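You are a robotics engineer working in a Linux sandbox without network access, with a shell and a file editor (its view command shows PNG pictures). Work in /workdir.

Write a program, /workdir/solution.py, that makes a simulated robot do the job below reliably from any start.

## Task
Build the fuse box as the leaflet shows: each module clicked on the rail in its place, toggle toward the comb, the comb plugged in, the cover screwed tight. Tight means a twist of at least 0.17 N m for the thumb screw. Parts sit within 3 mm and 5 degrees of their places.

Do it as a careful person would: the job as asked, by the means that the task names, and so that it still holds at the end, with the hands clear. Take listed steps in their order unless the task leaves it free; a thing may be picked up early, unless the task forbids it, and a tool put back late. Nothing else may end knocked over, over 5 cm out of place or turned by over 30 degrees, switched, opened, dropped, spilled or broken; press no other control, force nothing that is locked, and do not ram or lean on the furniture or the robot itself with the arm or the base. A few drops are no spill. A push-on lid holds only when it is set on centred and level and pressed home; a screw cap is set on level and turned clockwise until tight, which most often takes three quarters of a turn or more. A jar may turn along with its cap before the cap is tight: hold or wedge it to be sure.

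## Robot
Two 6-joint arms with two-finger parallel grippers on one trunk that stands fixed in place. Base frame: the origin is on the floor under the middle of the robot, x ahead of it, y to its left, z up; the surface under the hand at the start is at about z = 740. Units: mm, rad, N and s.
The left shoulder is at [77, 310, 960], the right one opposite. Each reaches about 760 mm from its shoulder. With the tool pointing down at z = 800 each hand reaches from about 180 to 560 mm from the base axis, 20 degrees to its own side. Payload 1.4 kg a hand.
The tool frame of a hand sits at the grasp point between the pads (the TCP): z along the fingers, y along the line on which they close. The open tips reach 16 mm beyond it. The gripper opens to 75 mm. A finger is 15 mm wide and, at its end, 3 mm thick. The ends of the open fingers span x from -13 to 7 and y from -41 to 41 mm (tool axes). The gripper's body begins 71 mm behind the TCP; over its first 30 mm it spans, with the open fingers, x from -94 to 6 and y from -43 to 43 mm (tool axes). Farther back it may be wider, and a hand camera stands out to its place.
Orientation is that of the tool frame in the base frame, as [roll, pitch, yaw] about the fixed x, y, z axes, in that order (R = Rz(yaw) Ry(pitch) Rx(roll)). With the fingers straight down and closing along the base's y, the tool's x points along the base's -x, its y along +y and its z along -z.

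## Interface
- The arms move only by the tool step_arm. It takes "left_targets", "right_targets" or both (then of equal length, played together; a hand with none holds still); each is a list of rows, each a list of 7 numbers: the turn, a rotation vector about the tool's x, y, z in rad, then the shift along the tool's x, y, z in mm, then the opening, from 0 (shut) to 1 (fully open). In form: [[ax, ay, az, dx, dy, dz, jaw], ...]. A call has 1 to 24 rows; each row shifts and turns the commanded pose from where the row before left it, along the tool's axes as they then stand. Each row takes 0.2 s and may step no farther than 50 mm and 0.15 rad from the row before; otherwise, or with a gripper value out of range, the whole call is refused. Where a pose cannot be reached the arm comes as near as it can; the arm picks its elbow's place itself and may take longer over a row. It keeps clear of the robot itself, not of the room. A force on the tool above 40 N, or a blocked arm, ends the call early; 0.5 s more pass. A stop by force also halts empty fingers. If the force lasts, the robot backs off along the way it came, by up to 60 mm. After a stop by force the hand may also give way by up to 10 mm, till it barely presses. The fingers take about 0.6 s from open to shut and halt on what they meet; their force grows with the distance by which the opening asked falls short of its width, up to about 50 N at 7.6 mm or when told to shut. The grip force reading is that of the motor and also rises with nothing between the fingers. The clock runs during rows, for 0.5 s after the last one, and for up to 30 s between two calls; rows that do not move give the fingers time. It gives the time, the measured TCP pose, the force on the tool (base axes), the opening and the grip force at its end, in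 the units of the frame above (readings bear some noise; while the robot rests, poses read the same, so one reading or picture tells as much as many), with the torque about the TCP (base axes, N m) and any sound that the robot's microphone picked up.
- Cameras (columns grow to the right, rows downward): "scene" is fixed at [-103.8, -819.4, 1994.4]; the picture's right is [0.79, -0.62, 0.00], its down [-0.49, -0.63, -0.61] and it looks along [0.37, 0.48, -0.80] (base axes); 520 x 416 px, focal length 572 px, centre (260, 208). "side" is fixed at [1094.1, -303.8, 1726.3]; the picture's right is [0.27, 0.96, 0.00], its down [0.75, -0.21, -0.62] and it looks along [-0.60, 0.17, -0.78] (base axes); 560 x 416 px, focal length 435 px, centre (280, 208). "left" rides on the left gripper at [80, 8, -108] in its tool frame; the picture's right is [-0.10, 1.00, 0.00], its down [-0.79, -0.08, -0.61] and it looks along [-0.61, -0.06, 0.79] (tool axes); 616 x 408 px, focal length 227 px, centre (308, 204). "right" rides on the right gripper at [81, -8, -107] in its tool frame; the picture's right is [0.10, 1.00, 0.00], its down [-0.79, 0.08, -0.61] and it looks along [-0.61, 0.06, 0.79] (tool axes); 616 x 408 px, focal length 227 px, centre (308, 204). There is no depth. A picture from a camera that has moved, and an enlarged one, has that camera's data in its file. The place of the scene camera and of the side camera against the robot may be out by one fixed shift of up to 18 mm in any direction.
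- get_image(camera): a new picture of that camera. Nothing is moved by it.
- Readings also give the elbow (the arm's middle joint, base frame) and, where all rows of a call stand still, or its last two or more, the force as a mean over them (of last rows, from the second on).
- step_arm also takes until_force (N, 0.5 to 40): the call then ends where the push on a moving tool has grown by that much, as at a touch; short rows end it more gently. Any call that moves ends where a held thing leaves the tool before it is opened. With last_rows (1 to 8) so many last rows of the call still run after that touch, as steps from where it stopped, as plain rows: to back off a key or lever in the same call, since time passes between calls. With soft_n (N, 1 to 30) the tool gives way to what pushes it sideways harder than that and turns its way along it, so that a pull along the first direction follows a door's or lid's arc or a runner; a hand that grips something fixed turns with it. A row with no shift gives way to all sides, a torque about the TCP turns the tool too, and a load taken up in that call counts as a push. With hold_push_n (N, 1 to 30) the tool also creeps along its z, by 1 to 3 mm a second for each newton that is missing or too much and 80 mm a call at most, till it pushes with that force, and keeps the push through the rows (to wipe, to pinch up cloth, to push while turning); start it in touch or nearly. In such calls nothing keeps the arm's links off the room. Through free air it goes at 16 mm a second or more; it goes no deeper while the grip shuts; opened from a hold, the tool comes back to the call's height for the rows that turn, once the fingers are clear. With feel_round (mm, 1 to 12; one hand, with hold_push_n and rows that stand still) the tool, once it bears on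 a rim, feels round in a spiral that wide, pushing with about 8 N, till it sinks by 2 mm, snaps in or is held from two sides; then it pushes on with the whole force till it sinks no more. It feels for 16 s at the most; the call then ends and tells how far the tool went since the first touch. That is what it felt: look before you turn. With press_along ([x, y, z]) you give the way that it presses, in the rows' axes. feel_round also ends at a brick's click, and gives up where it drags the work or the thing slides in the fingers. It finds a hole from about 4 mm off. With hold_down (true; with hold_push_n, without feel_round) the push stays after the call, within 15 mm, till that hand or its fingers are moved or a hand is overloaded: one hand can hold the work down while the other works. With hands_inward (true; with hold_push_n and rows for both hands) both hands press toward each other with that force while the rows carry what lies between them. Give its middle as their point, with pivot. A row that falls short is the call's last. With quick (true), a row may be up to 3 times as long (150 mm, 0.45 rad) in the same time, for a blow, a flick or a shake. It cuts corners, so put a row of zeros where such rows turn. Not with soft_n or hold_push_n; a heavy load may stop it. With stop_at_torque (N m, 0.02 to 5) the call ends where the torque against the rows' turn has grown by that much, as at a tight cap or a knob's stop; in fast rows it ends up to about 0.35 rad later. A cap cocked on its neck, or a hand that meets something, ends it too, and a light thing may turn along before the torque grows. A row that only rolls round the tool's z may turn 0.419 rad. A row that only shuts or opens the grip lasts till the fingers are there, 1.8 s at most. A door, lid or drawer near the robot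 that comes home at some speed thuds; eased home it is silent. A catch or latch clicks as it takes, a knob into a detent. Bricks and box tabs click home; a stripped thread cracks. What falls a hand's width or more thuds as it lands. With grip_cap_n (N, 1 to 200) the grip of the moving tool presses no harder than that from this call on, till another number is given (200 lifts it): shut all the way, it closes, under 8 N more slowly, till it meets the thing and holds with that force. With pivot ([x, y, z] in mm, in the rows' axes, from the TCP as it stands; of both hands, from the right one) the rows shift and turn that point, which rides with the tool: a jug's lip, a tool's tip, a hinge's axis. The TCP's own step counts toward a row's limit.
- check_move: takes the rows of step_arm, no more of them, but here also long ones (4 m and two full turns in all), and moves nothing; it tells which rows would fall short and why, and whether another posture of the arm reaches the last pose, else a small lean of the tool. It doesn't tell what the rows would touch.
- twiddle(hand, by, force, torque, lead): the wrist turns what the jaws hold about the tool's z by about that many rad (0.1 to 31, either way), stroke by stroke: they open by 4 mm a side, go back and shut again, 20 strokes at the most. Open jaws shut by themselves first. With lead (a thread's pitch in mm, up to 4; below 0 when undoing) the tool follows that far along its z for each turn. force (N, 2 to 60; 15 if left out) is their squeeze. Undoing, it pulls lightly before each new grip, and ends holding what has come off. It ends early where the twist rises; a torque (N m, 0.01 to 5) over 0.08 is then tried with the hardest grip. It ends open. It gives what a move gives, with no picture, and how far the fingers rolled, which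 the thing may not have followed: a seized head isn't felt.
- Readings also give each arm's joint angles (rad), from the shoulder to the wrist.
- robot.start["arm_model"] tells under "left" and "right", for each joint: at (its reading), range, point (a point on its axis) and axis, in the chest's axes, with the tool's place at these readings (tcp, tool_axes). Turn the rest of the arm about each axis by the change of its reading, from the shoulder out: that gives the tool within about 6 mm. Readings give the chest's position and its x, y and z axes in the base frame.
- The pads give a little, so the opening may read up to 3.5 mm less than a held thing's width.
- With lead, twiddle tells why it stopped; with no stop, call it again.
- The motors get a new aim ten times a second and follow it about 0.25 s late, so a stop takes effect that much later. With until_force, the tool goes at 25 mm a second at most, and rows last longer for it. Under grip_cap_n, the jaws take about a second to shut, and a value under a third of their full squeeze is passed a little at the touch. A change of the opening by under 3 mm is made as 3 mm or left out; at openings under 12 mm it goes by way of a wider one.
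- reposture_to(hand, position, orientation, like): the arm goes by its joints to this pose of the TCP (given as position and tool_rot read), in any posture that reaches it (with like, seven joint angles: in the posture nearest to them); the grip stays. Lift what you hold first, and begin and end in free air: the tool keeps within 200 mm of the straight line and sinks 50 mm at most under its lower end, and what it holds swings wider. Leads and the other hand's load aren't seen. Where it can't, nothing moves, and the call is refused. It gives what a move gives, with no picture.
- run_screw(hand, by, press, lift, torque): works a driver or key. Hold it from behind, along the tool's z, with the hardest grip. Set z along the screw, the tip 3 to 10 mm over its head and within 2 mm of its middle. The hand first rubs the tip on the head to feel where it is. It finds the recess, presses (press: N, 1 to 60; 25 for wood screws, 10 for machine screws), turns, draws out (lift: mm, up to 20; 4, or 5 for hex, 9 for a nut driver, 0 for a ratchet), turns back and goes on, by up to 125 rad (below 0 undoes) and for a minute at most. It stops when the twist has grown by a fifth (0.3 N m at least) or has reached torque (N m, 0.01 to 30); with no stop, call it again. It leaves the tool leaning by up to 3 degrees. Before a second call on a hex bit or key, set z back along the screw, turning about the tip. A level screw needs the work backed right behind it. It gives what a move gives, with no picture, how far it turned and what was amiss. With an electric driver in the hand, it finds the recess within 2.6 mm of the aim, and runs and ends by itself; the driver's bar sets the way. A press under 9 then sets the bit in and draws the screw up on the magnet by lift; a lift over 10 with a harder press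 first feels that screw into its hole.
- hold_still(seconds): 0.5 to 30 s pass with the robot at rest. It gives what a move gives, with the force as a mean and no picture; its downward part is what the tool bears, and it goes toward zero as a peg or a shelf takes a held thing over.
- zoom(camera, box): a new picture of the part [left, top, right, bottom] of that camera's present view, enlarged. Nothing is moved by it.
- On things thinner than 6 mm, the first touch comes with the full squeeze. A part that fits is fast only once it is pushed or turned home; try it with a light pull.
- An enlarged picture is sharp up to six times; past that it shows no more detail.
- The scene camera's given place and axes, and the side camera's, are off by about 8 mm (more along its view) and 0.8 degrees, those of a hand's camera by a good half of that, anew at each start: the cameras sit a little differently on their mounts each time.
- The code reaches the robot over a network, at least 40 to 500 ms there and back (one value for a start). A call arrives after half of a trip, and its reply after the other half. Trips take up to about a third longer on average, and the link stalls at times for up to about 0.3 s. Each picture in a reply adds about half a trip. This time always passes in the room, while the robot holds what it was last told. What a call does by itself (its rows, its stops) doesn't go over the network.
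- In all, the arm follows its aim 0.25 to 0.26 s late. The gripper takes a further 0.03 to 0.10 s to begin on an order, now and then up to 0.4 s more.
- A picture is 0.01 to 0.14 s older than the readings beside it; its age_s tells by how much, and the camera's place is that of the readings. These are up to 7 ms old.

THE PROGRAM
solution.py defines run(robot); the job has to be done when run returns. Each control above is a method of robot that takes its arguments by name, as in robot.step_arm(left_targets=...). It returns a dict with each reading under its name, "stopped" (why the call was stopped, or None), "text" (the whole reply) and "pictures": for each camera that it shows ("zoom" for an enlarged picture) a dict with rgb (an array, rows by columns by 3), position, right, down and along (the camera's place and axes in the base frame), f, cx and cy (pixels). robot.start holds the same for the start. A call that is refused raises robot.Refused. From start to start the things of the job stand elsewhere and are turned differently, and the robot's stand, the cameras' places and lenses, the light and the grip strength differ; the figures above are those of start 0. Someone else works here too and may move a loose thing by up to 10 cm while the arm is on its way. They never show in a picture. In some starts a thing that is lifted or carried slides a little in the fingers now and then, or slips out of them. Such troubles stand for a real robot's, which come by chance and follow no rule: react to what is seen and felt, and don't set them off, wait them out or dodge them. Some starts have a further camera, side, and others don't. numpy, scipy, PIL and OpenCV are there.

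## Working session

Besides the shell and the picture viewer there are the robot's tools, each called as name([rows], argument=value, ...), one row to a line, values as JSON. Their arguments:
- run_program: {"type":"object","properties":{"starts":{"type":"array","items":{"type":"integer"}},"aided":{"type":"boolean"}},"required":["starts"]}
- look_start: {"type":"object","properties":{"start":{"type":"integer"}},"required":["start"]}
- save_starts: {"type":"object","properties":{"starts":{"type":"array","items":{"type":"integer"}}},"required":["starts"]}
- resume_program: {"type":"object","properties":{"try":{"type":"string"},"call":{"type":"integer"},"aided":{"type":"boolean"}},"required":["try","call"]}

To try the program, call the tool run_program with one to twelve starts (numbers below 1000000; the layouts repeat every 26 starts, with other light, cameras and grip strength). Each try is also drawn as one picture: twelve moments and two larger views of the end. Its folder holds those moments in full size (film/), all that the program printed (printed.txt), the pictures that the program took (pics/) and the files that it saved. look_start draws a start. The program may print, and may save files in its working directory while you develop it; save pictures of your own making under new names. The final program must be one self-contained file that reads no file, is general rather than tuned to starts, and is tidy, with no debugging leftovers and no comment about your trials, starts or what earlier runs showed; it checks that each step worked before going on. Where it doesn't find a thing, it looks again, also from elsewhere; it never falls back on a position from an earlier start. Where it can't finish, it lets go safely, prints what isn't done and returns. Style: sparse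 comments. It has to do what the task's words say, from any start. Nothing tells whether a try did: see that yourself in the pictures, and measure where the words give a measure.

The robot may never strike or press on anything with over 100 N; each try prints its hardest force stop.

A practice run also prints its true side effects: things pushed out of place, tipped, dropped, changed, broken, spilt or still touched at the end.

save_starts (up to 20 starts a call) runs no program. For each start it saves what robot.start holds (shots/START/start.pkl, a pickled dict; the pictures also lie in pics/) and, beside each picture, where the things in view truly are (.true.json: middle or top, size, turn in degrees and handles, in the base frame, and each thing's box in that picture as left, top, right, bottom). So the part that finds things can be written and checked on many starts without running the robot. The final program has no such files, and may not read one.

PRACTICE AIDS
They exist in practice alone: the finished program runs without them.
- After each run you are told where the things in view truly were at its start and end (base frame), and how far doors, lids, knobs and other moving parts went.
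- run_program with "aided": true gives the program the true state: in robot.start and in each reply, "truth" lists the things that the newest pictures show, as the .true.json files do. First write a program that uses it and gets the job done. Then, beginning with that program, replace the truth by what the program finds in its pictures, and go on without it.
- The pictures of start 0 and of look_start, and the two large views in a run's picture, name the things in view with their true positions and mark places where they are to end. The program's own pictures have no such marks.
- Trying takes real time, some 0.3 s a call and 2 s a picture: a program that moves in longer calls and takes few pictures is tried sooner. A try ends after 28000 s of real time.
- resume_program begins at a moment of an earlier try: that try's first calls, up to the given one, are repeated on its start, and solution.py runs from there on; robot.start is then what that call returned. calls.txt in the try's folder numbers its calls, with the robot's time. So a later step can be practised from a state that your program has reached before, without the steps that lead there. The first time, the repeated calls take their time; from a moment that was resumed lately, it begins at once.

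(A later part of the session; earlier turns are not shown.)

View /workdir/runs/054_start82/film.png

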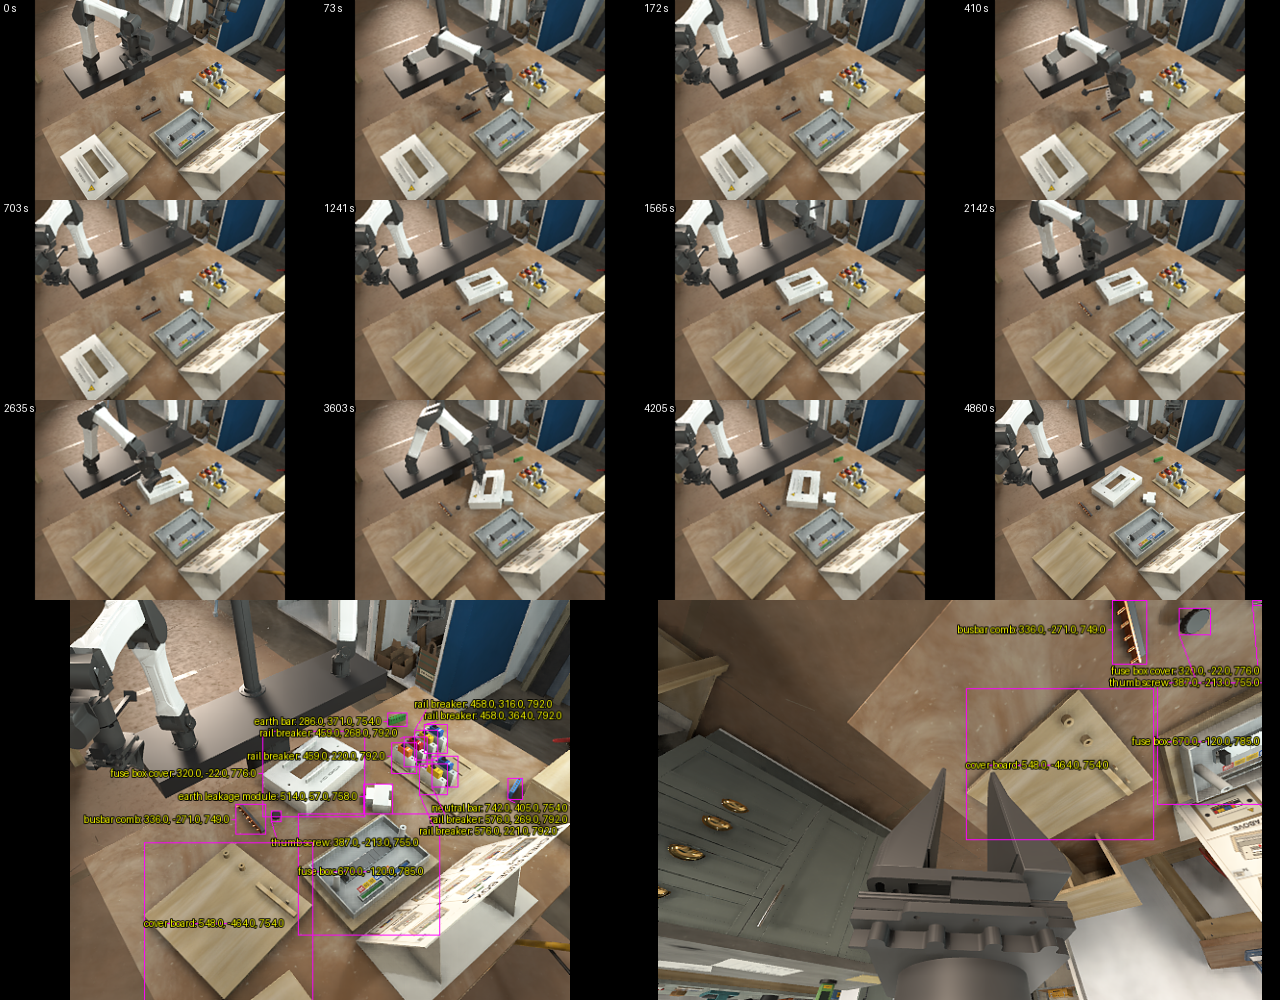

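```bash
cd /workdir; cat w/src/i_build.py | sed -n 1,420p
```

```text
from h_job import *

# ---------------------------------------------------------------- the job

class Job(Mover):
    PUSHES = (8, 13, 18, 22, 26, 30)
    TWIST = 0.32
    surveyed, reviews, doubted = False, 0, ()

    def sight(self, arm):
        """Looks at the held part and its place. Returns the tool pose that would put it there."""
        thing = arm.part
        goal = (self.box_under_cover(arm) if thing is self.scene.cover else self.box_under_part(arm)) @ thing.goal
        if thing.shape is SCREW:
            held = arm.T @ arm.grasp
            goal[:3, :3] = swing(held[:3, 2], goal[:3, 2]) @ held[:3, :3]
        return min((goal @ S @ inv(arm.grasp) for S in thing.spins), key=lambda T: gap(T, arm.T)[1])

    def box_under_part(self, arm):
        scene, thing = self.scene, arm.part
        wide = arm.look()
        B = scene.see_box(wide)
        if B is None:
            raise Trouble("the box was not seen")
        both = np.vstack([apply(T, thing.shape.corners) for T in (B @ thing.goal, arm.T @ arm.grasp)])
        view = arm.look(both, 14, 1.8 if thing.shape is SCREW else 3.0)
        scene.see_held(view)
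        seen = Guess(scene.box.T, 2.0, 0.3, apply(thing.goal, thing.shape.middle), B)
        fit([(v, scene.assembly, seen, scene.loose(1.0)) for v in (wide, view)], 2)
        snap(view, [(scene.assembly, seen.T, scene.loose(1.0))], "sight")
        return seen.T

    def box_under_cover(self, arm):
        """The held cover hides the box, but for the modules that show dimly through its window."""
        scene = self.scene
        wide, view = arm.look(), arm.look(apply(arm.T @ arm.grasp, WINDOW), 14, 3.0)
        scene.see_held(wide)
        held = Guess(arm.T @ arm.grasp, 1.0, 0.4, WINDOW.mean(axis=0))
        fit([(v, COVER, held, []) for v in (wide, view)], 2)
        arm.grasp = inv(arm.T) @ held.T
        light = view.sample(view.project(apply(held.T, np.linspace(WINDOW[0], WINDOW[-1], 60)[5:-5, None]))).max(axis=-1)
        view.balance(view.gains * np.clip(140 / np.percentile(light, 80), 1, 3.5))
        others, found = scene.loose(1.0), []
        for mm in (3, 9):
            seen = Guess(scene.box.T, 4, (0.5, 0.5, 0.8), (0, RAIL_Y, SEAT + NOSE))
            for reach in (mm, 2):
                fit([(view, scene.assembly, seen, others)], reach)
            found.append((agreement(view, scene.assembly, seen.T, others), seen.T))
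        (score, count), B = max(found, key=lambda f: f[0])
        print("under cover", score, count, np.percentile(light, 80), held.offset() * [1, 1, 1, 57, 57, 57], seen.offset() * [1, 1, 1, 57, 57, 57])
        snap(view, [(scene.assembly, B, others), (COVER, held.T, [])], "sight")
        if score < 0.24 or count < 40:
            raise Trouble("the box was not seen under the cover")
        return B

    @staticmethod
    def miss(arm, goal):
        """Where the held part is against its place: shift and turn in base axes."""
        return pose_error(arm.T @ arm.grasp, goal @ arm.grasp)

    def align(self, arm, goal, height, aside=(0, 0, 0), tolerance=0.6, arc=0.0):
        """Brings the held part to a height over its place, by sight. Returns the tool pose that puts it there."""
        lift = arm.arc(arc) @ shift(z=height) @ shift(*self.scene.box.T[:3, :3] @ aside)
        deg = min(0.6, 50 / arm.part.shape.radius) if arm.part.shape is not SCREW else 1.5
        for _ in range(4):
            arm.settle(lift @ goal, tolerance, 1.0, deg, arm.grasp[:3, 3], tries=4)
            self.check_hold(arm)
            goal = self.sight(arm)
            miss = self.miss(arm, arm.nearest(lift @ goal, arm.grasp[:3, 3]))
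            print("aligned", height, miss * [1, 1, 1, 57, 57, 57])
            if np.abs(miss[:2]).max() < 1.6 * tolerance and miss[2] > -3 and np.abs(miss[3:]).max() < 1.7 * deg * DEG:
                break
        if np.abs(miss[:3]).max() > 4.5:
            raise Trouble(f"the {arm.part.name} could not be lined up with its place")
        return goal

    def approach(self, step, height, aside=(0, 0, 0)):
        arm = step.arm
        self.park(self.other(arm))
        self.travel(arm, shift(z=height + 30) @ step.end @ inv(arm.grasp), exact=True)
        if not self.see_grip(arm):
            raise Trouble(f"the {arm.part.name} is held the wrong way round")
        goal = self.sight(arm)
        above = shift(z=height + 1) @ shift(*self.scene.box.T[:3, :3] @ aside) @ goal
        if np.linalg.norm((above - arm.T)[:2, 3]) > 30:
            raise Trouble("the box has been moved")
        if gap(shift(z=29) @ above, arm.T)[0] > 7:
            self.slide(arm, shift(z=29) @ above, 8)
        self.creep(arm, above, 8)
        return goal

    def feed(self, arm, goal, rim, bottom=-3.0):
        """Lowers the held part in short steps until it is borne. Returns its height over its place."""
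        wanted = self.miss(arm, goal)[2]
        while wanted > bottom:
            wanted -= 2.5
            arm.follow(arm.line(shift(z=wanted) @ goal, 3), free=wanted > rim)
            self.check_hold(arm)
            print("  feed", wanted, self.miss(arm, goal) * [1, 1, 1, 57, 57, 57], arm.force)
            if self.miss(arm, goal)[2] > wanted + 5:
                break
        return self.miss(arm, goal)[2]

    def press(self, arm, forces):
        """Pushes down ever harder until something clicks. Returns whether it did."""
        base, arm.heard = arm.aim, ""
        for force in forces:
            stop = arm.push(-force * Z, base)
            print("  press", force, self.miss(arm, self.scene.box.T @ arm.part.goal @ inv(arm.grasp))[:3], arm.force)
            if stop or arm.heard:
                break
        if not stop:
            arm.send([base])
        return bool(arm.heard)

    def enter(self, arm, goal, rim, depth, ways=(Y, -Y, X, -X), click=False):
        """Gets the held part past the rim of its place, down to a depth or until it clicks. Where it stays on the rim, tries beside."""
        for k, aside in enumerate([0 * Y, 0 * Y] + [mm * way for mm in (0.8, 1.5) for way in ways]):
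            goal = self.align(arm, goal, rim, aside, 0.5, 3.0)
            arm.dip(5.5)
            print("  dip", aside, self.miss(arm, goal) * [1, 1, 1, 57, 57, 57], arm.force)
            if self.feed(arm, goal, rim) > min(depth, rim - 2.5):
                if self.press(arm, (3, 6)) and click:
                    return goal
                goal = self.sight(arm)
                print("  stuck", self.miss(arm, goal) * [1, 1, 1, 57, 57, 57])
            height = self.miss(arm, goal)[2]
            if click and height < (rim + 1 if k else depth) and self.press(arm, self.PUSHES):
                return goal
            if not click and height < depth:
                return goal
            self.slide(arm, shift(z=rim + 5) @ goal, 3)
            if click and self.miss(arm, goal)[2] < rim:
                self.feed(arm, goal, rim)
                if self.press(arm, self.PUSHES):
                    return goal
        raise Trouble(f"the {arm.part.name} would not go into its place")

    def locate(self, arm, thing, B, guesses):
        """Fits a part near its place in the box. Returns how well it shows, and its shift and turn from that place."""
        others = self.scene.loose(1.0, [thing]) + [(self.scene.assembly, B, 0.0)]
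        view = arm.look(apply(B @ thing.goal, thing.shape.corners), 25, 1.6 if thing.shape is SCREW else 3)
        found = []
        for T in guesses:
            guess = Guess(T, (0.8, 0.8, 3) if thing.shape is SCREW else 3, 2, thing.shape.middle)
            fit([(view, thing.shape, guess, others)], 4)
            found.append((agreement(view, thing.shape, guess.T, others)[0], guess.T))
        score, thing.T = max(found, key=lambda f: f[0])
        middle = shift(*thing.shape.middle)
        off = min((pose_error(thing.T @ middle, B @ thing.goal @ S @ middle) for S in thing.spins), key=lambda e: np.linalg.norm(e[3:]))
        if -6 < off[2] < 0:  # it cannot lie deeper than its seat, and one view tells depth poorly
            ray = thing.middle - view.eye.T[:3, 3]
            off[:3] -= ray * off[2] / ray[2]
        print("inspect", thing.name, score, off * [1, 1, 1, 57, 57, 57])
        snap(view, [(thing.shape, thing.T, others)], "inspect")
        return score, off[:3], np.linalg.norm(off[3:5 if thing.shape is SCREW else 6])

    def see_box(self, arm):
        B = self.scene.see_box(arm.look(apply(self.scene.box.T, BOX.corners), 30))
        if B is None:
            raise Trouble("the box was not seen")
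        return B

    def inspect(self, arm, thing, mm=2.6):
        """Checks by sight that a part sits in its place, and counts it as fitted if so."""
        self.scene.seat(thing, False)
        B = self.see_box(arm)
        score, off, angle = self.locate(arm, thing, B, (B @ thing.goal, thing.T))
        if score < 0.25 and not thing.fast:
            thing.lose(thing.T)
        if score < 0.25 or np.linalg.norm(off) > mm or angle > 4 * DEG:
            raise Trouble(f"the {thing.name} does not sit in its place")
        self.scene.seat(thing)

    def review(self, thing):
        """Checks a part once more, from a new point of view each time."""
        self.reviews += 1
        if thing.seated or thing.T is None:
            thing.T = self.scene.box.T @ thing.goal
        arm = self.free_arm(thing.middle)
        self.park(self.other(arm))
        self.travel(arm, self.vantage(arm, thing.middle, (0, 50, -50)[self.reviews % 3], 190 + 1.2 * thing.shape.radius), 40)
        self.inspect(arm, thing, 3.0)

    def let_go(self, arm):
        """Lets go of a fitted part and checks it, in doubt also from elsewhere."""
        thing = arm.part
        self.release(arm, 8)
        try:
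            self.inspect(arm, thing)
        except Trouble:
            self.review(thing)

    def fit_bar(self, step):
        arm, rim = step.arm, SOCKET_TOP - FLOOR
        self.enter(arm, self.approach(step, rim + 4), rim, 4)
        self.press(arm, (5, 10))
        self.let_go(arm)

    def fit_module(self, step):
        """Comes down a little clear of the neighbour, closes up to it and clicks the module on the rail."""
        arm, thing, rim = step.arm, step.arm.part, RAIL_TOP - SEAT
        if thing is self.scene.module:
            goal = self.approach(step, 26, 2.5 * X)
        else:
            goal = self.align(arm, self.approach(step, 85, 5 * X), 83, 5 * X, 1.0)
            self.creep(arm, shift(z=26) @ shift(*3 * self.scene.box.T[:3, 0]) @ goal, 6)
        goal = self.align(arm, goal, 25)
        self.creep(arm, shift(z=rim + 5) @ goal, 3)
        self.enter(arm, goal, rim, rim - 0.6, (Y, -Y), click=True)
        thing.fast = True
        self.let_go(arm)

    def stand_comb(self, arm, tool):
        """Stands the comb on the modules between their holes, which tells its height and lean in the fingers."""
        self.feed(arm, tool, 0, -9)
        base = arm.aim
        if arm.push(-6 * Z, base) or arm.push(-11 * Z, base):
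            raise Trouble("the arm was stopped")
        B = self.box_under_part(arm)
        T = inv(B) @ arm.T @ arm.grasp
        T = turn(rotvec(swing(T[:3, 0], T[:3, 0] * [1, 1, 0])), apply(T, COMB.middle)) @ T
        T[2, 3] = SEAT + SHOULDER
        print("stood", pose_error(B @ T, arm.T @ arm.grasp) * [1, 1, 1, 57, 57, 57], T[:3, 3])
        arm.grasp = inv(arm.T) @ B @ T
        arm.send([base])
        self.slide(arm, shift(z=7) @ arm.T, 3)

    def fit_comb(self, step):
        arm, between = step.arm, -PITCH / 2 * X
        goal = self.align(arm, self.approach(step, PIN_HOLE + 8, between), PIN_HOLE + 6, between, 1.0)
        self.stand_comb(arm, shift(z=PIN_HOLE) @ shift(*self.scene.box.T[:3, :3] @ between) @ goal)
        goal = self.sight(arm)
        self.slide(arm, shift(z=PIN_HOLE + 5) @ goal, 3)
        self.enter(arm, goal, PIN_HOLE + 0.5, 3.5)
        self.press(arm, (5, 10))
        miss = self.miss(arm, self.sight(arm))
        print("plugged", miss * [1, 1, 1, 57, 57, 57])
        if miss[2] > 3.5:
            raise Trouble("the comb would not go into its place")
        self.let_go(arm)

    def fit_cover(self, step):
        arm, thing, rim = step.arm, step.arm.part, WALL_TOP - step.arm.part.goal[2, 3]
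        goal = self.align(arm, self.approach(step, 56), 56, tolerance=2.6)
        self.creep(arm, shift(z=19) @ goal, 6)
        goal = self.align(arm, goal, 18, tolerance=1.0)
        self.enter(arm, goal, rim, 3)
        self.release(arm, 8, 70)
        self.travel(arm, self.vantage(arm, self.scene.box.middle, 0, 380, 10))
        try:
            self.inspect(arm, thing, 3.0)
        except Trouble:
            self.review(thing)

    def fit_screw(self, step):
        arm, thing = step.arm, step.arm.part
        self.enter(arm, self.approach(step, SHAFT + 6), SHAFT, SHAFT - 5)
        self.press(arm, (4,))
        self.release(arm, 14)
        self.tighten(thing)

    @staticmethod
    def stroke(arm, point):
        """Tool poses over a point that roll the hand clockwise through most of its range."""
        T = pointing(point, heading(point - arm.kin.points[0]) / DEG, 0, 0)
        middle = arm.kin.inverse(T)[0][5] - arm.offset[5]
        return np.array([T @ turn(Z * (middle + angle)) for angle in np.linspace(-1.82, 1.82, 29)])

    def twist(self, arm, tools):
        """Rolls the gripped knob through tool poses. Returns the clockwise twist that the motors then give, or None without a hold."""
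        stop = arm.follow([arm.kin.reach(T, arm.offset) for T in tools], free=False)
        if not 21 < arm.width < 27: print("knob width", arm.width)
        if stop:
            arm.grip(42)
        return float(arm.reply[arm.name + "_moment"][2]) if 20 < arm.width < 28 else None

    def regrip(self, arm, tools, force):
        """Lets go of the knob, rolls back through tool poses and takes hold again."""
        arm.grip(42)
        arm.resync(arm.aim)
        if arm.follow([arm.kin.reach(shift(z=2) @ T, arm.offset) for T in tools]):
            raise Trouble("the arm was stopped")
        arm.settle(tools[-1], 1.2, 1.5, 1.5, tries=3)
        arm.grip(0, grip_cap_n=force)

    def tighten(self, thing):
        """Runs a screw down with a grip so light that it slips once the screw is home, then tightens it.
        The twist is counted beyond what the motors give while the screw still runs freely."""
        scene, grip = self.scene, (0, 0, SHAFT + 22.5)
        place = apply(scene.box.T @ thing.goal, grip)
        arm = max(self.arms, key=lambda a: a.kin.inverse(self.stroke(a, place), a.offset)[1].min())
        self.park(self.other(arm))
        self.travel(arm, shift(z=28) @ self.stroke(arm, place)[14], 42, True)
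        B, off = self.see_screw(arm, thing)
        if not thing.fast and (off is None or not 2 < off[2] < 9.5):
            thing.lose(thing.T)
            raise Trouble("the thumb screw does not stand in its hole")
        thing.fast = True
        tools = self.stroke(arm, apply(B @ thing.goal, grip) + (0 if off is None else off * [0.5, 0.5, 0]))
        self.creep(arm, shift(z=2) @ tools[14], 6)
        idle, tight, misses = [self.twist_in_air(arm, tools)], False, 0
        for k in range(18):
            self.regrip(arm, tools[::-1], 9)
            felt = [self.twist(arm, tools[1:21]), self.twist(arm, tools[21:])]
            print("stroke", k, felt, np.median(idle) * 100, pose_error(arm.T, tools[-1])[:3], arm.width)
            if None in felt:
                misses += 1
            elif np.mean(felt) < np.median(idle) + 0.07 and k < 13:
                idle += felt
            else:
                tight = self.twist_hard(arm, tools, np.median(idle))
            if tight or misses > 3:
                break
        arm.relax()
        arm.grip(42)
        self.slide(arm, shift(z=40) @ arm.T, 6)
        if tight:
            return self.inspect(arm, thing, 4.0)
        off = self.see_screw(arm, thing)[1]
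        thing.fast = misses <= 3 if off is None else off[2] < 3.3
        raise Trouble("the thumb screw would not get tight")

    def see_screw(self, arm, thing):
        """The pose of the box, and the shift of a screw from its tight place, or None if it is not in its hole."""
        B = self.see_box(arm)
        score, off, _ = self.locate(arm, thing, B, [shift(z=z) @ B @ thing.goal for z in (0, 3, 6)])
        return B, off if score > 0.25 and np.linalg.norm(off[:2]) < 4.5 else None

    def twist_hard(self, arm, tools, idle):
        """Turns with a firm grip, in small steps. Returns whether the screw is tight."""
        self.regrip(arm, tools[:15:-1], 24)
        for before, tool in zip(tools[16:], tools[17:]):
            twist = self.twist(arm, [blend(before, tool, 0.5), tool])
            print("  firm", twist and (twist - idle) * 100, pose_error(arm.T, tool)[:3])
            if twist is None or twist - idle > self.TWIST:
                return twist is not None
        return False

    def twist_in_air(self, arm, tools):
        """What the joints' friction alone makes the twist read."""
        arm.follow([arm.kin.reach(shift(z=2) @ T, arm.offset) for T in tools[15:]])
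        return float(arm.reply[arm.name + "_moment"][2])

    def back_off(self, arm):
        """Draws a hand out from among things: a held part straight up, empty fingers back first."""
        arm.resync(arm.motors)
        arm.relax()
        if arm.part and arm.pinch is None:
            self.put_down(arm)
        if not arm.part and 1.5 < arm.width and arm.jaw < arm.width - 3:
            arm.grip(min(75, arm.width + 10))
        for k in range(8):
            if self.planner.room(arm, arm.q, self.planner.obstacles(arm)) > 16:
                break
            may_click = arm.part in [self.scene.module] + self.scene.breakers
            try:
                move = self.slide if arm.part and not may_click else self.creep
                move(arm, shift(z=16) @ arm.T if arm.part or k > 1 else arm.T @ shift(z=-16), 5)
            except Trouble:
                if arm.part and may_click:
                    self.release(arm, 8)

    def covered(self):
        """Whether the loose cover lies on the box, as far as is known."""
        cover = self.scene.cover
        middle = cover.last if cover.T is None else cover.middle
        return not (middle is None or cover.seated or self.holder(cover)) and np.linalg.norm((middle - self.scene.box.middle)[:2]) < 150

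    def find_box(self):
        """Makes sure of where the box stands, unless the cover hides it."""
        scene, cover = self.scene, self.scene.cover
        arm = self.free_arm(scene.box.middle)
        self.park(self.other(arm))
        self.travel(arm, self.vantage(arm, scene.box.middle, 0, 380))
        view = arm.look()
        if self.covered() and (cover.T is None or not scene.track(view, cover, 25)):
            self.find(cover)
        if scene.see_box(view, 25) is None and not self.covered():
            views, last = self.scans(self.SCANS, [arm]), scene.box.T
            scene.box.T = None
            scene.detect_box(views)
            if scene.box.T is None:
                scene.box.T = last
                raise Trouble("the box was not found")
            scene.calibration.forget_box()
            scene.calibrate(views)

    def install(self, thing):
        scene = self.scene
        if not any(arm.part for arm in self.arms):
            self.station_box()
        if thing.fast:
            return self.tighten(thing) if thing in scene.screws else self.review(thing)
        if thing is scene.screws[0] and all(t.T is not None for t in scene.screws) and not self.holder(thing):
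            if thing.middle[1] < scene.screws[1].middle[1]:
                self.swap(thing)
        step = self.bring(thing)
        if thing in scene.bars:
            self.fit_bar(step)
        elif thing in scene.screws:
            self.fit_screw(step)
        elif thing is scene.comb:
            self.fit_comb(step)
        elif thing is scene.cover:
            self.fit_cover(step)
        else:
            self.fit_module(step)

    def recover(self):
        """After a mishap: gets the hands clear, and looks whether the box and what lies loose in it have moved."""
        scene = self.scene
        for arm in sorted(self.arms, key=lambda a: a.part is None):
            self.back_off(arm)
        if scene.box.T is not None:
            self.find_box()
            self.doubted = [t for t in scene.bars + [scene.comb] if t.seated and not scene.cover.seated]
        for arm in self.arms:
            arm.mishaps += 1
            if arm.part and arm.mishaps % 2 == 0:  # it may not lie in the fingers as it seems to
```

```bash
cd /workdir; cat w/stub.py; cat w/exp/harness.py; cat w/showp.py; ls runs/054_start82/pics | head -40
```

```text
import sys;sys.path[:0]=['/workdir/w/exp']
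from harness import *
def run(robot): begin(robot);J=Job(R[0]);guarded(J,lambda:(J.build(),J.finish()))
import sys,pickle,time,os,json,traceback,builtins,glob,io
os.environ['OMP_NUM_THREADS']='1'
sys.path[:0]=['/workdir/w/src','/workdir/w','/workdir/w/exp']
import importlib
TOP=importlib.import_module(sorted(os.path.basename(f)[:-3] for f in glob.glob('/workdir/w/src/?_*.py'))[-1])
globals().update({k:v for k,v in vars(TOP).items() if not k.startswith('__')})
np.set_printoptions(precision=1,suppress=True,linewidth=190)
SHAPES={k:v for k,v in vars(TOP).items() if isinstance(v,Shape)}
SHAPES.update({'BRK'+k:v for k,v in BREAKERS.items()});SHAPES.update({'BAR'+k:v for k,v in BARS.items()})
class Wall(BaseException): pass
class Proxy:
    def __init__(s,r,n=0): s.r,s.n,s.start,s.Refused,s.t,s.truth=r,n,r.start,r.Refused,r.start['t'],r.start.get('truth')
    def __getattr__(s,k):
        f=getattr(s.r,k)
        def call(**a):
            if time.time()-T0>LIMIT[0]: raise Wall('wall limit')
            s.n+=1;o=f(**a);s.t=o.get('t',s.t);s.last=o
            if o.get('truth'): s.truth=o['truth']
            h=[l for l in o['text'].splitlines() if l.startswith('heard')]
            if h: print(*h)
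            if k not in('step_arm','zoom','get_image','reposture_to'): print(k,[l for l in o['text'].splitlines() if not l.startswith(('t:','left','right','chest'))])
            return o
        return call
R=[None];T0=time.time();LIMIT=[5400]
class P(pickle.Pickler):
    def persistent_id(s,o):
        if isinstance(o,Proxy): return 'robot'
        if isinstance(o,Shape):
            for k,v in SHAPES.items():
                if v is o: return k
            for k,v in FINGERS.items():
                if v is o: return k
            if o.solids[0] is BOX.solids[0]: return ['ALL',[(s.corners.tolist(),s.paint,s.flat,s.plain) for s in o.solids[1:]]]
class U(pickle.Unpickler):
    def find_class(s,m,n): return getattr(TOP,n) if m[1:2]=='_' else super().find_class(m,n)
    def persistent_load(s,k): return Shape((BOX.solids[:1] if k[0]=='ALL' else BOX.solids)+[Solid(c,list(PAINTS)[p],f,l) for c,p,f,l in k[1]]) if isinstance(k,list) else R[0] if k=='robot' else SHAPES[k] if isinstance(k,str) else fingers(2*k[0],2*k[1])
def dump(o,f):
    with open(f,'wb') as h: P(h).dump(o)
def undump(f): return U(open(f,'rb')).load()
def mark(job,name=''):
    for a in job.arms: a.reply=None
    t,job.planner.tables=job.planner.tables,{}
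    dump((job,R[0].n),f'state{R[0].n}.pkl');job.planner.tables=t;print('== STATE',name,'t',R[0].t,'cpu',time.process_time(),'wall',time.time()-T0)
_print=builtins.print
LOGF=[None];BRIEF=[]
def _p(*a,**k):
    if LOGF[0] is None: LOGF[0]=open('log.txt','w')
    a=[round(float(x),2) if isinstance(x,(float,np.floating)) else x for x in a]
    _print(f'[{R[0].n}]' if R[0] else '',*a,**k,flush=True,file=LOGF[0])
    if str(a[0]).startswith(('TROUBLE','STOP')): BRIEF.append(f'[{R[0].n}]'+' '.join(map(str,a)).replace('TROUBLE Trying again:','')[:70])
def draw(view,items,name=''):
    k=1.0 if view.size[0]>900 else 1.5
    im=cv2.resize(view.rgb,None,fx=k,fy=k,interpolation=cv2.INTER_CUBIC)
    for shape,T,others in items:
        o=Outline(view,shape,T,others,most=300)
        if not o.count: continue
        o.measure(view,0,3); s=np.max(o.fits*np.exp(-.5*(o.offsets/1.2)**2),1)
        for p,q in zip((o.uv+.5)*k-.5,s): cv2.circle(im,(int(p[0]*16),int(p[1]*16)),14,(0,255,0) if q>.3 else (255,0,255),-1,cv2.LINE_AA,4)
    cv2.putText(im,name,(5,22),0,.7,(255,255,0),2);return im
LOG={}
def snap(view,items,name=''):
    n=getattr(view,'n',R[0].n);v=copy.copy(view);v.arm=None;v._levels=[];v._blobs={};v.eye=Guess(view.eye.T);v.rgb=cv2.imencode('.png',view.rgb)[1]
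    os.makedirs('v',exist_ok=True);dump((v,items,name),f'v/{n:04d}_{name.replace(" ","_")}.pkl')
def wrap_(cls,name,after):
    f=getattr(cls,name)
    def g(s,*a,**k):
        o=f(s,*a,**k);after(s,o,*a);return o
    setattr(cls,name,g)
def hook():
    builtins.snap=snap
    builtins.print=_p
    fs=Arm.send
    def send(s,aims,*a,**k):
        m0,a0,l0=s.motors.copy(),s.aim.copy(),s.lead.copy();o=fs(s,aims,*a,**k)
        with open('moves.pkl','ab') as h: pickle.dump((R[0].n,s.name,sys._getframe(1).f_code.co_name,s.part and s.part.name,m0,a0,np.array(aims),s.motors,s.aim,l0,s.force,o),h)
        return o
    Arm.send=send
    wrap_(Job,'install',lambda s,o,t:mark(s,t.name))
    fb=Job.recover
    def bo(s):
        mark(s,'trouble');fb(s)
    Job.recover=bo
    wrap_(Job,'survey',lambda s,o:(setattr(s,'surveyed',True),mark(s,'survey')))
    wrap_(Arm,'view',lambda s,o,*a:setattr(o,'n',R[0].n))
    wrap_(Scene,'track',lambda s,o,v,t,*a:snap(v,[(t.shape,t.T,s.solids([t],1.))],'track '+t.name))
    wrap_(Scene,'see_box',lambda s,o,v,*a:snap(v,[(s.assembly,s.box.T if o is None else o,s.loose(2.))],'box'))
    f=Scene.see_held
    def g(s,v):
        o=f(s,v);snap(v,[(v.arm.part.shape,v.eye.T@inv(v.arm.mount)@v.arm.grasp,[])],'held');return o
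    Scene.see_held=g
    wrap_(Scene,'accept',lambda s,o,vs,t,*a:len(vs)<4 and [snap(v,[(t.shape,t.T,s.solids([t],1.))] if t.T is not None else [],'find '+t.name) for v in vs])
def begin(robot,state=None):
    R[0]=Proxy(robot);hook()
    if state is None: return None
    job,R[0].n=undump('/workdir/runs/'+state+'.pkl');job.__class__=Job;job.surveyed=True
    class F: start=pickle.load(open('/workdir/shots/0/start.pkl','rb'))
    fresh=Job(F)
    for a,b in zip([job,job.scene,job.planner]+job.arms+job.scene.things,[fresh,fresh.scene,fresh.planner]+fresh.arms+fresh.scene.things):
        for k,v in vars(b).items():
            if k not in vars(a) or k in('rests','mark','weight'): setattr(a,k,v)
    for a,b in zip(job.scene.things,fresh.scene.things):
        if a.goal is not None: a.goal=min((t.goal for t in fresh.scene.parts if t.name==a.name),key=lambda g:gap(g,a.goal)[0])
    job.scene.seat(job.scene.bars[0],job.scene.bars[0].seated)
    for a in job.arms:
        m=a.kin.forward(a.motors);a.read(robot.start);d=gap(m,a.kin.forward(a.motors));print('resume gap',a.name,d[0],a.width)
        if d[0]>3: a.resync(a.motors)
    return job
def report(S):
    for t in S.things:
        if t.T is not None: print('  ',t.name,t.middle,'up',t.T[2,:3].round(1),'yaw',heading(t.T[:3,0])/DEG)
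        else: print('  ',t.name,'MISSING')
def rel(a,goal):
    E=inv(goal@a.grasp)@a.T@a.grasp;return np.r_[E[:3,3],rotvec(E)/DEG]

def guarded(J,f):
    try: f();mark(J,'end')
    except (Exception,Wall): e=traceback.format_exc();print(e);mark(J,'crash');BRIEF.append(' '.join(l.strip()[-70:] for l in e.splitlines()[-4:] if '^' not in l))
    _print('seated',sum(t.seated for t in J.scene.parts),*BRIEF[-6:],sep='|')
import sys,glob,cv2,numpy as np,os
from util import tile
run=sys.argv[1];d=f'/workdir/runs/{run}'
calls=[l.split() for l in open(d+'/calls.txt')]
P=sorted(glob.glob(d+'/pics/*.png'),key=lambda f:int(os.path.basename(f).split('_')[0]))
P=[p for p in P if not os.path.basename(p).startswith('000')]
shots=[int(c[0]) for c in calls if c[3] in('zoom','get_image')]
if len(sys.argv)==2: print(len(P),len(shots),P[:3],P[-3:]);print(shots[60:]);sys.exit()
ims=[]
for a in sys.argv[2:]:
    lo,hi=(map(int,a.split('-')) if '-' in a else (int(a),int(a)))
    for n,p in zip(shots,P):
        if lo<=n<=hi:
            im=cv2.imread(p);ims.append((n,im))
w=616 if len(ims)<=4 else 500 if len(ims)<=9 else 380
out=[]
for n,im in ims:
    im=cv2.resize(im,(w,w*408//616),interpolation=cv2.INTER_AREA);cv2.putText(im,str(n),(5,18),0,.6,(0,255,255),2);out.append(im)
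cv2.imwrite('/workdir/w/o.png',tile(out,2 if len(out)<=4 else 3 if len(out)<=9 else 4))
000_left.json
000_left.png
000_right.json
000_right.png
000_scene.json
000_scene.png
000_side.json
000_side.png
003_zoom.json
003_zoom.png
005_zoom.json
005_zoom.png
008_zoom.json
008_zoom.png
011_zoom.json
011_zoom.png
017_zoom.json
017_zoom.png
018_zoom.json
018_zoom.png
019_zoom.json
019_zoom.png
020_zoom.json
020_zoom.png
021_zoom.json
021_zoom.png
022_zoom.json
022_zoom.png
024_zoom.json
024_zoom.png
025_zoom.json
025_zoom.png
026_zoom.json
026_zoom.png
027_zoom.json
027_zoom.png
028_zoom.json
028_zoom.png
029_zoom.json
029_zoom.png
```

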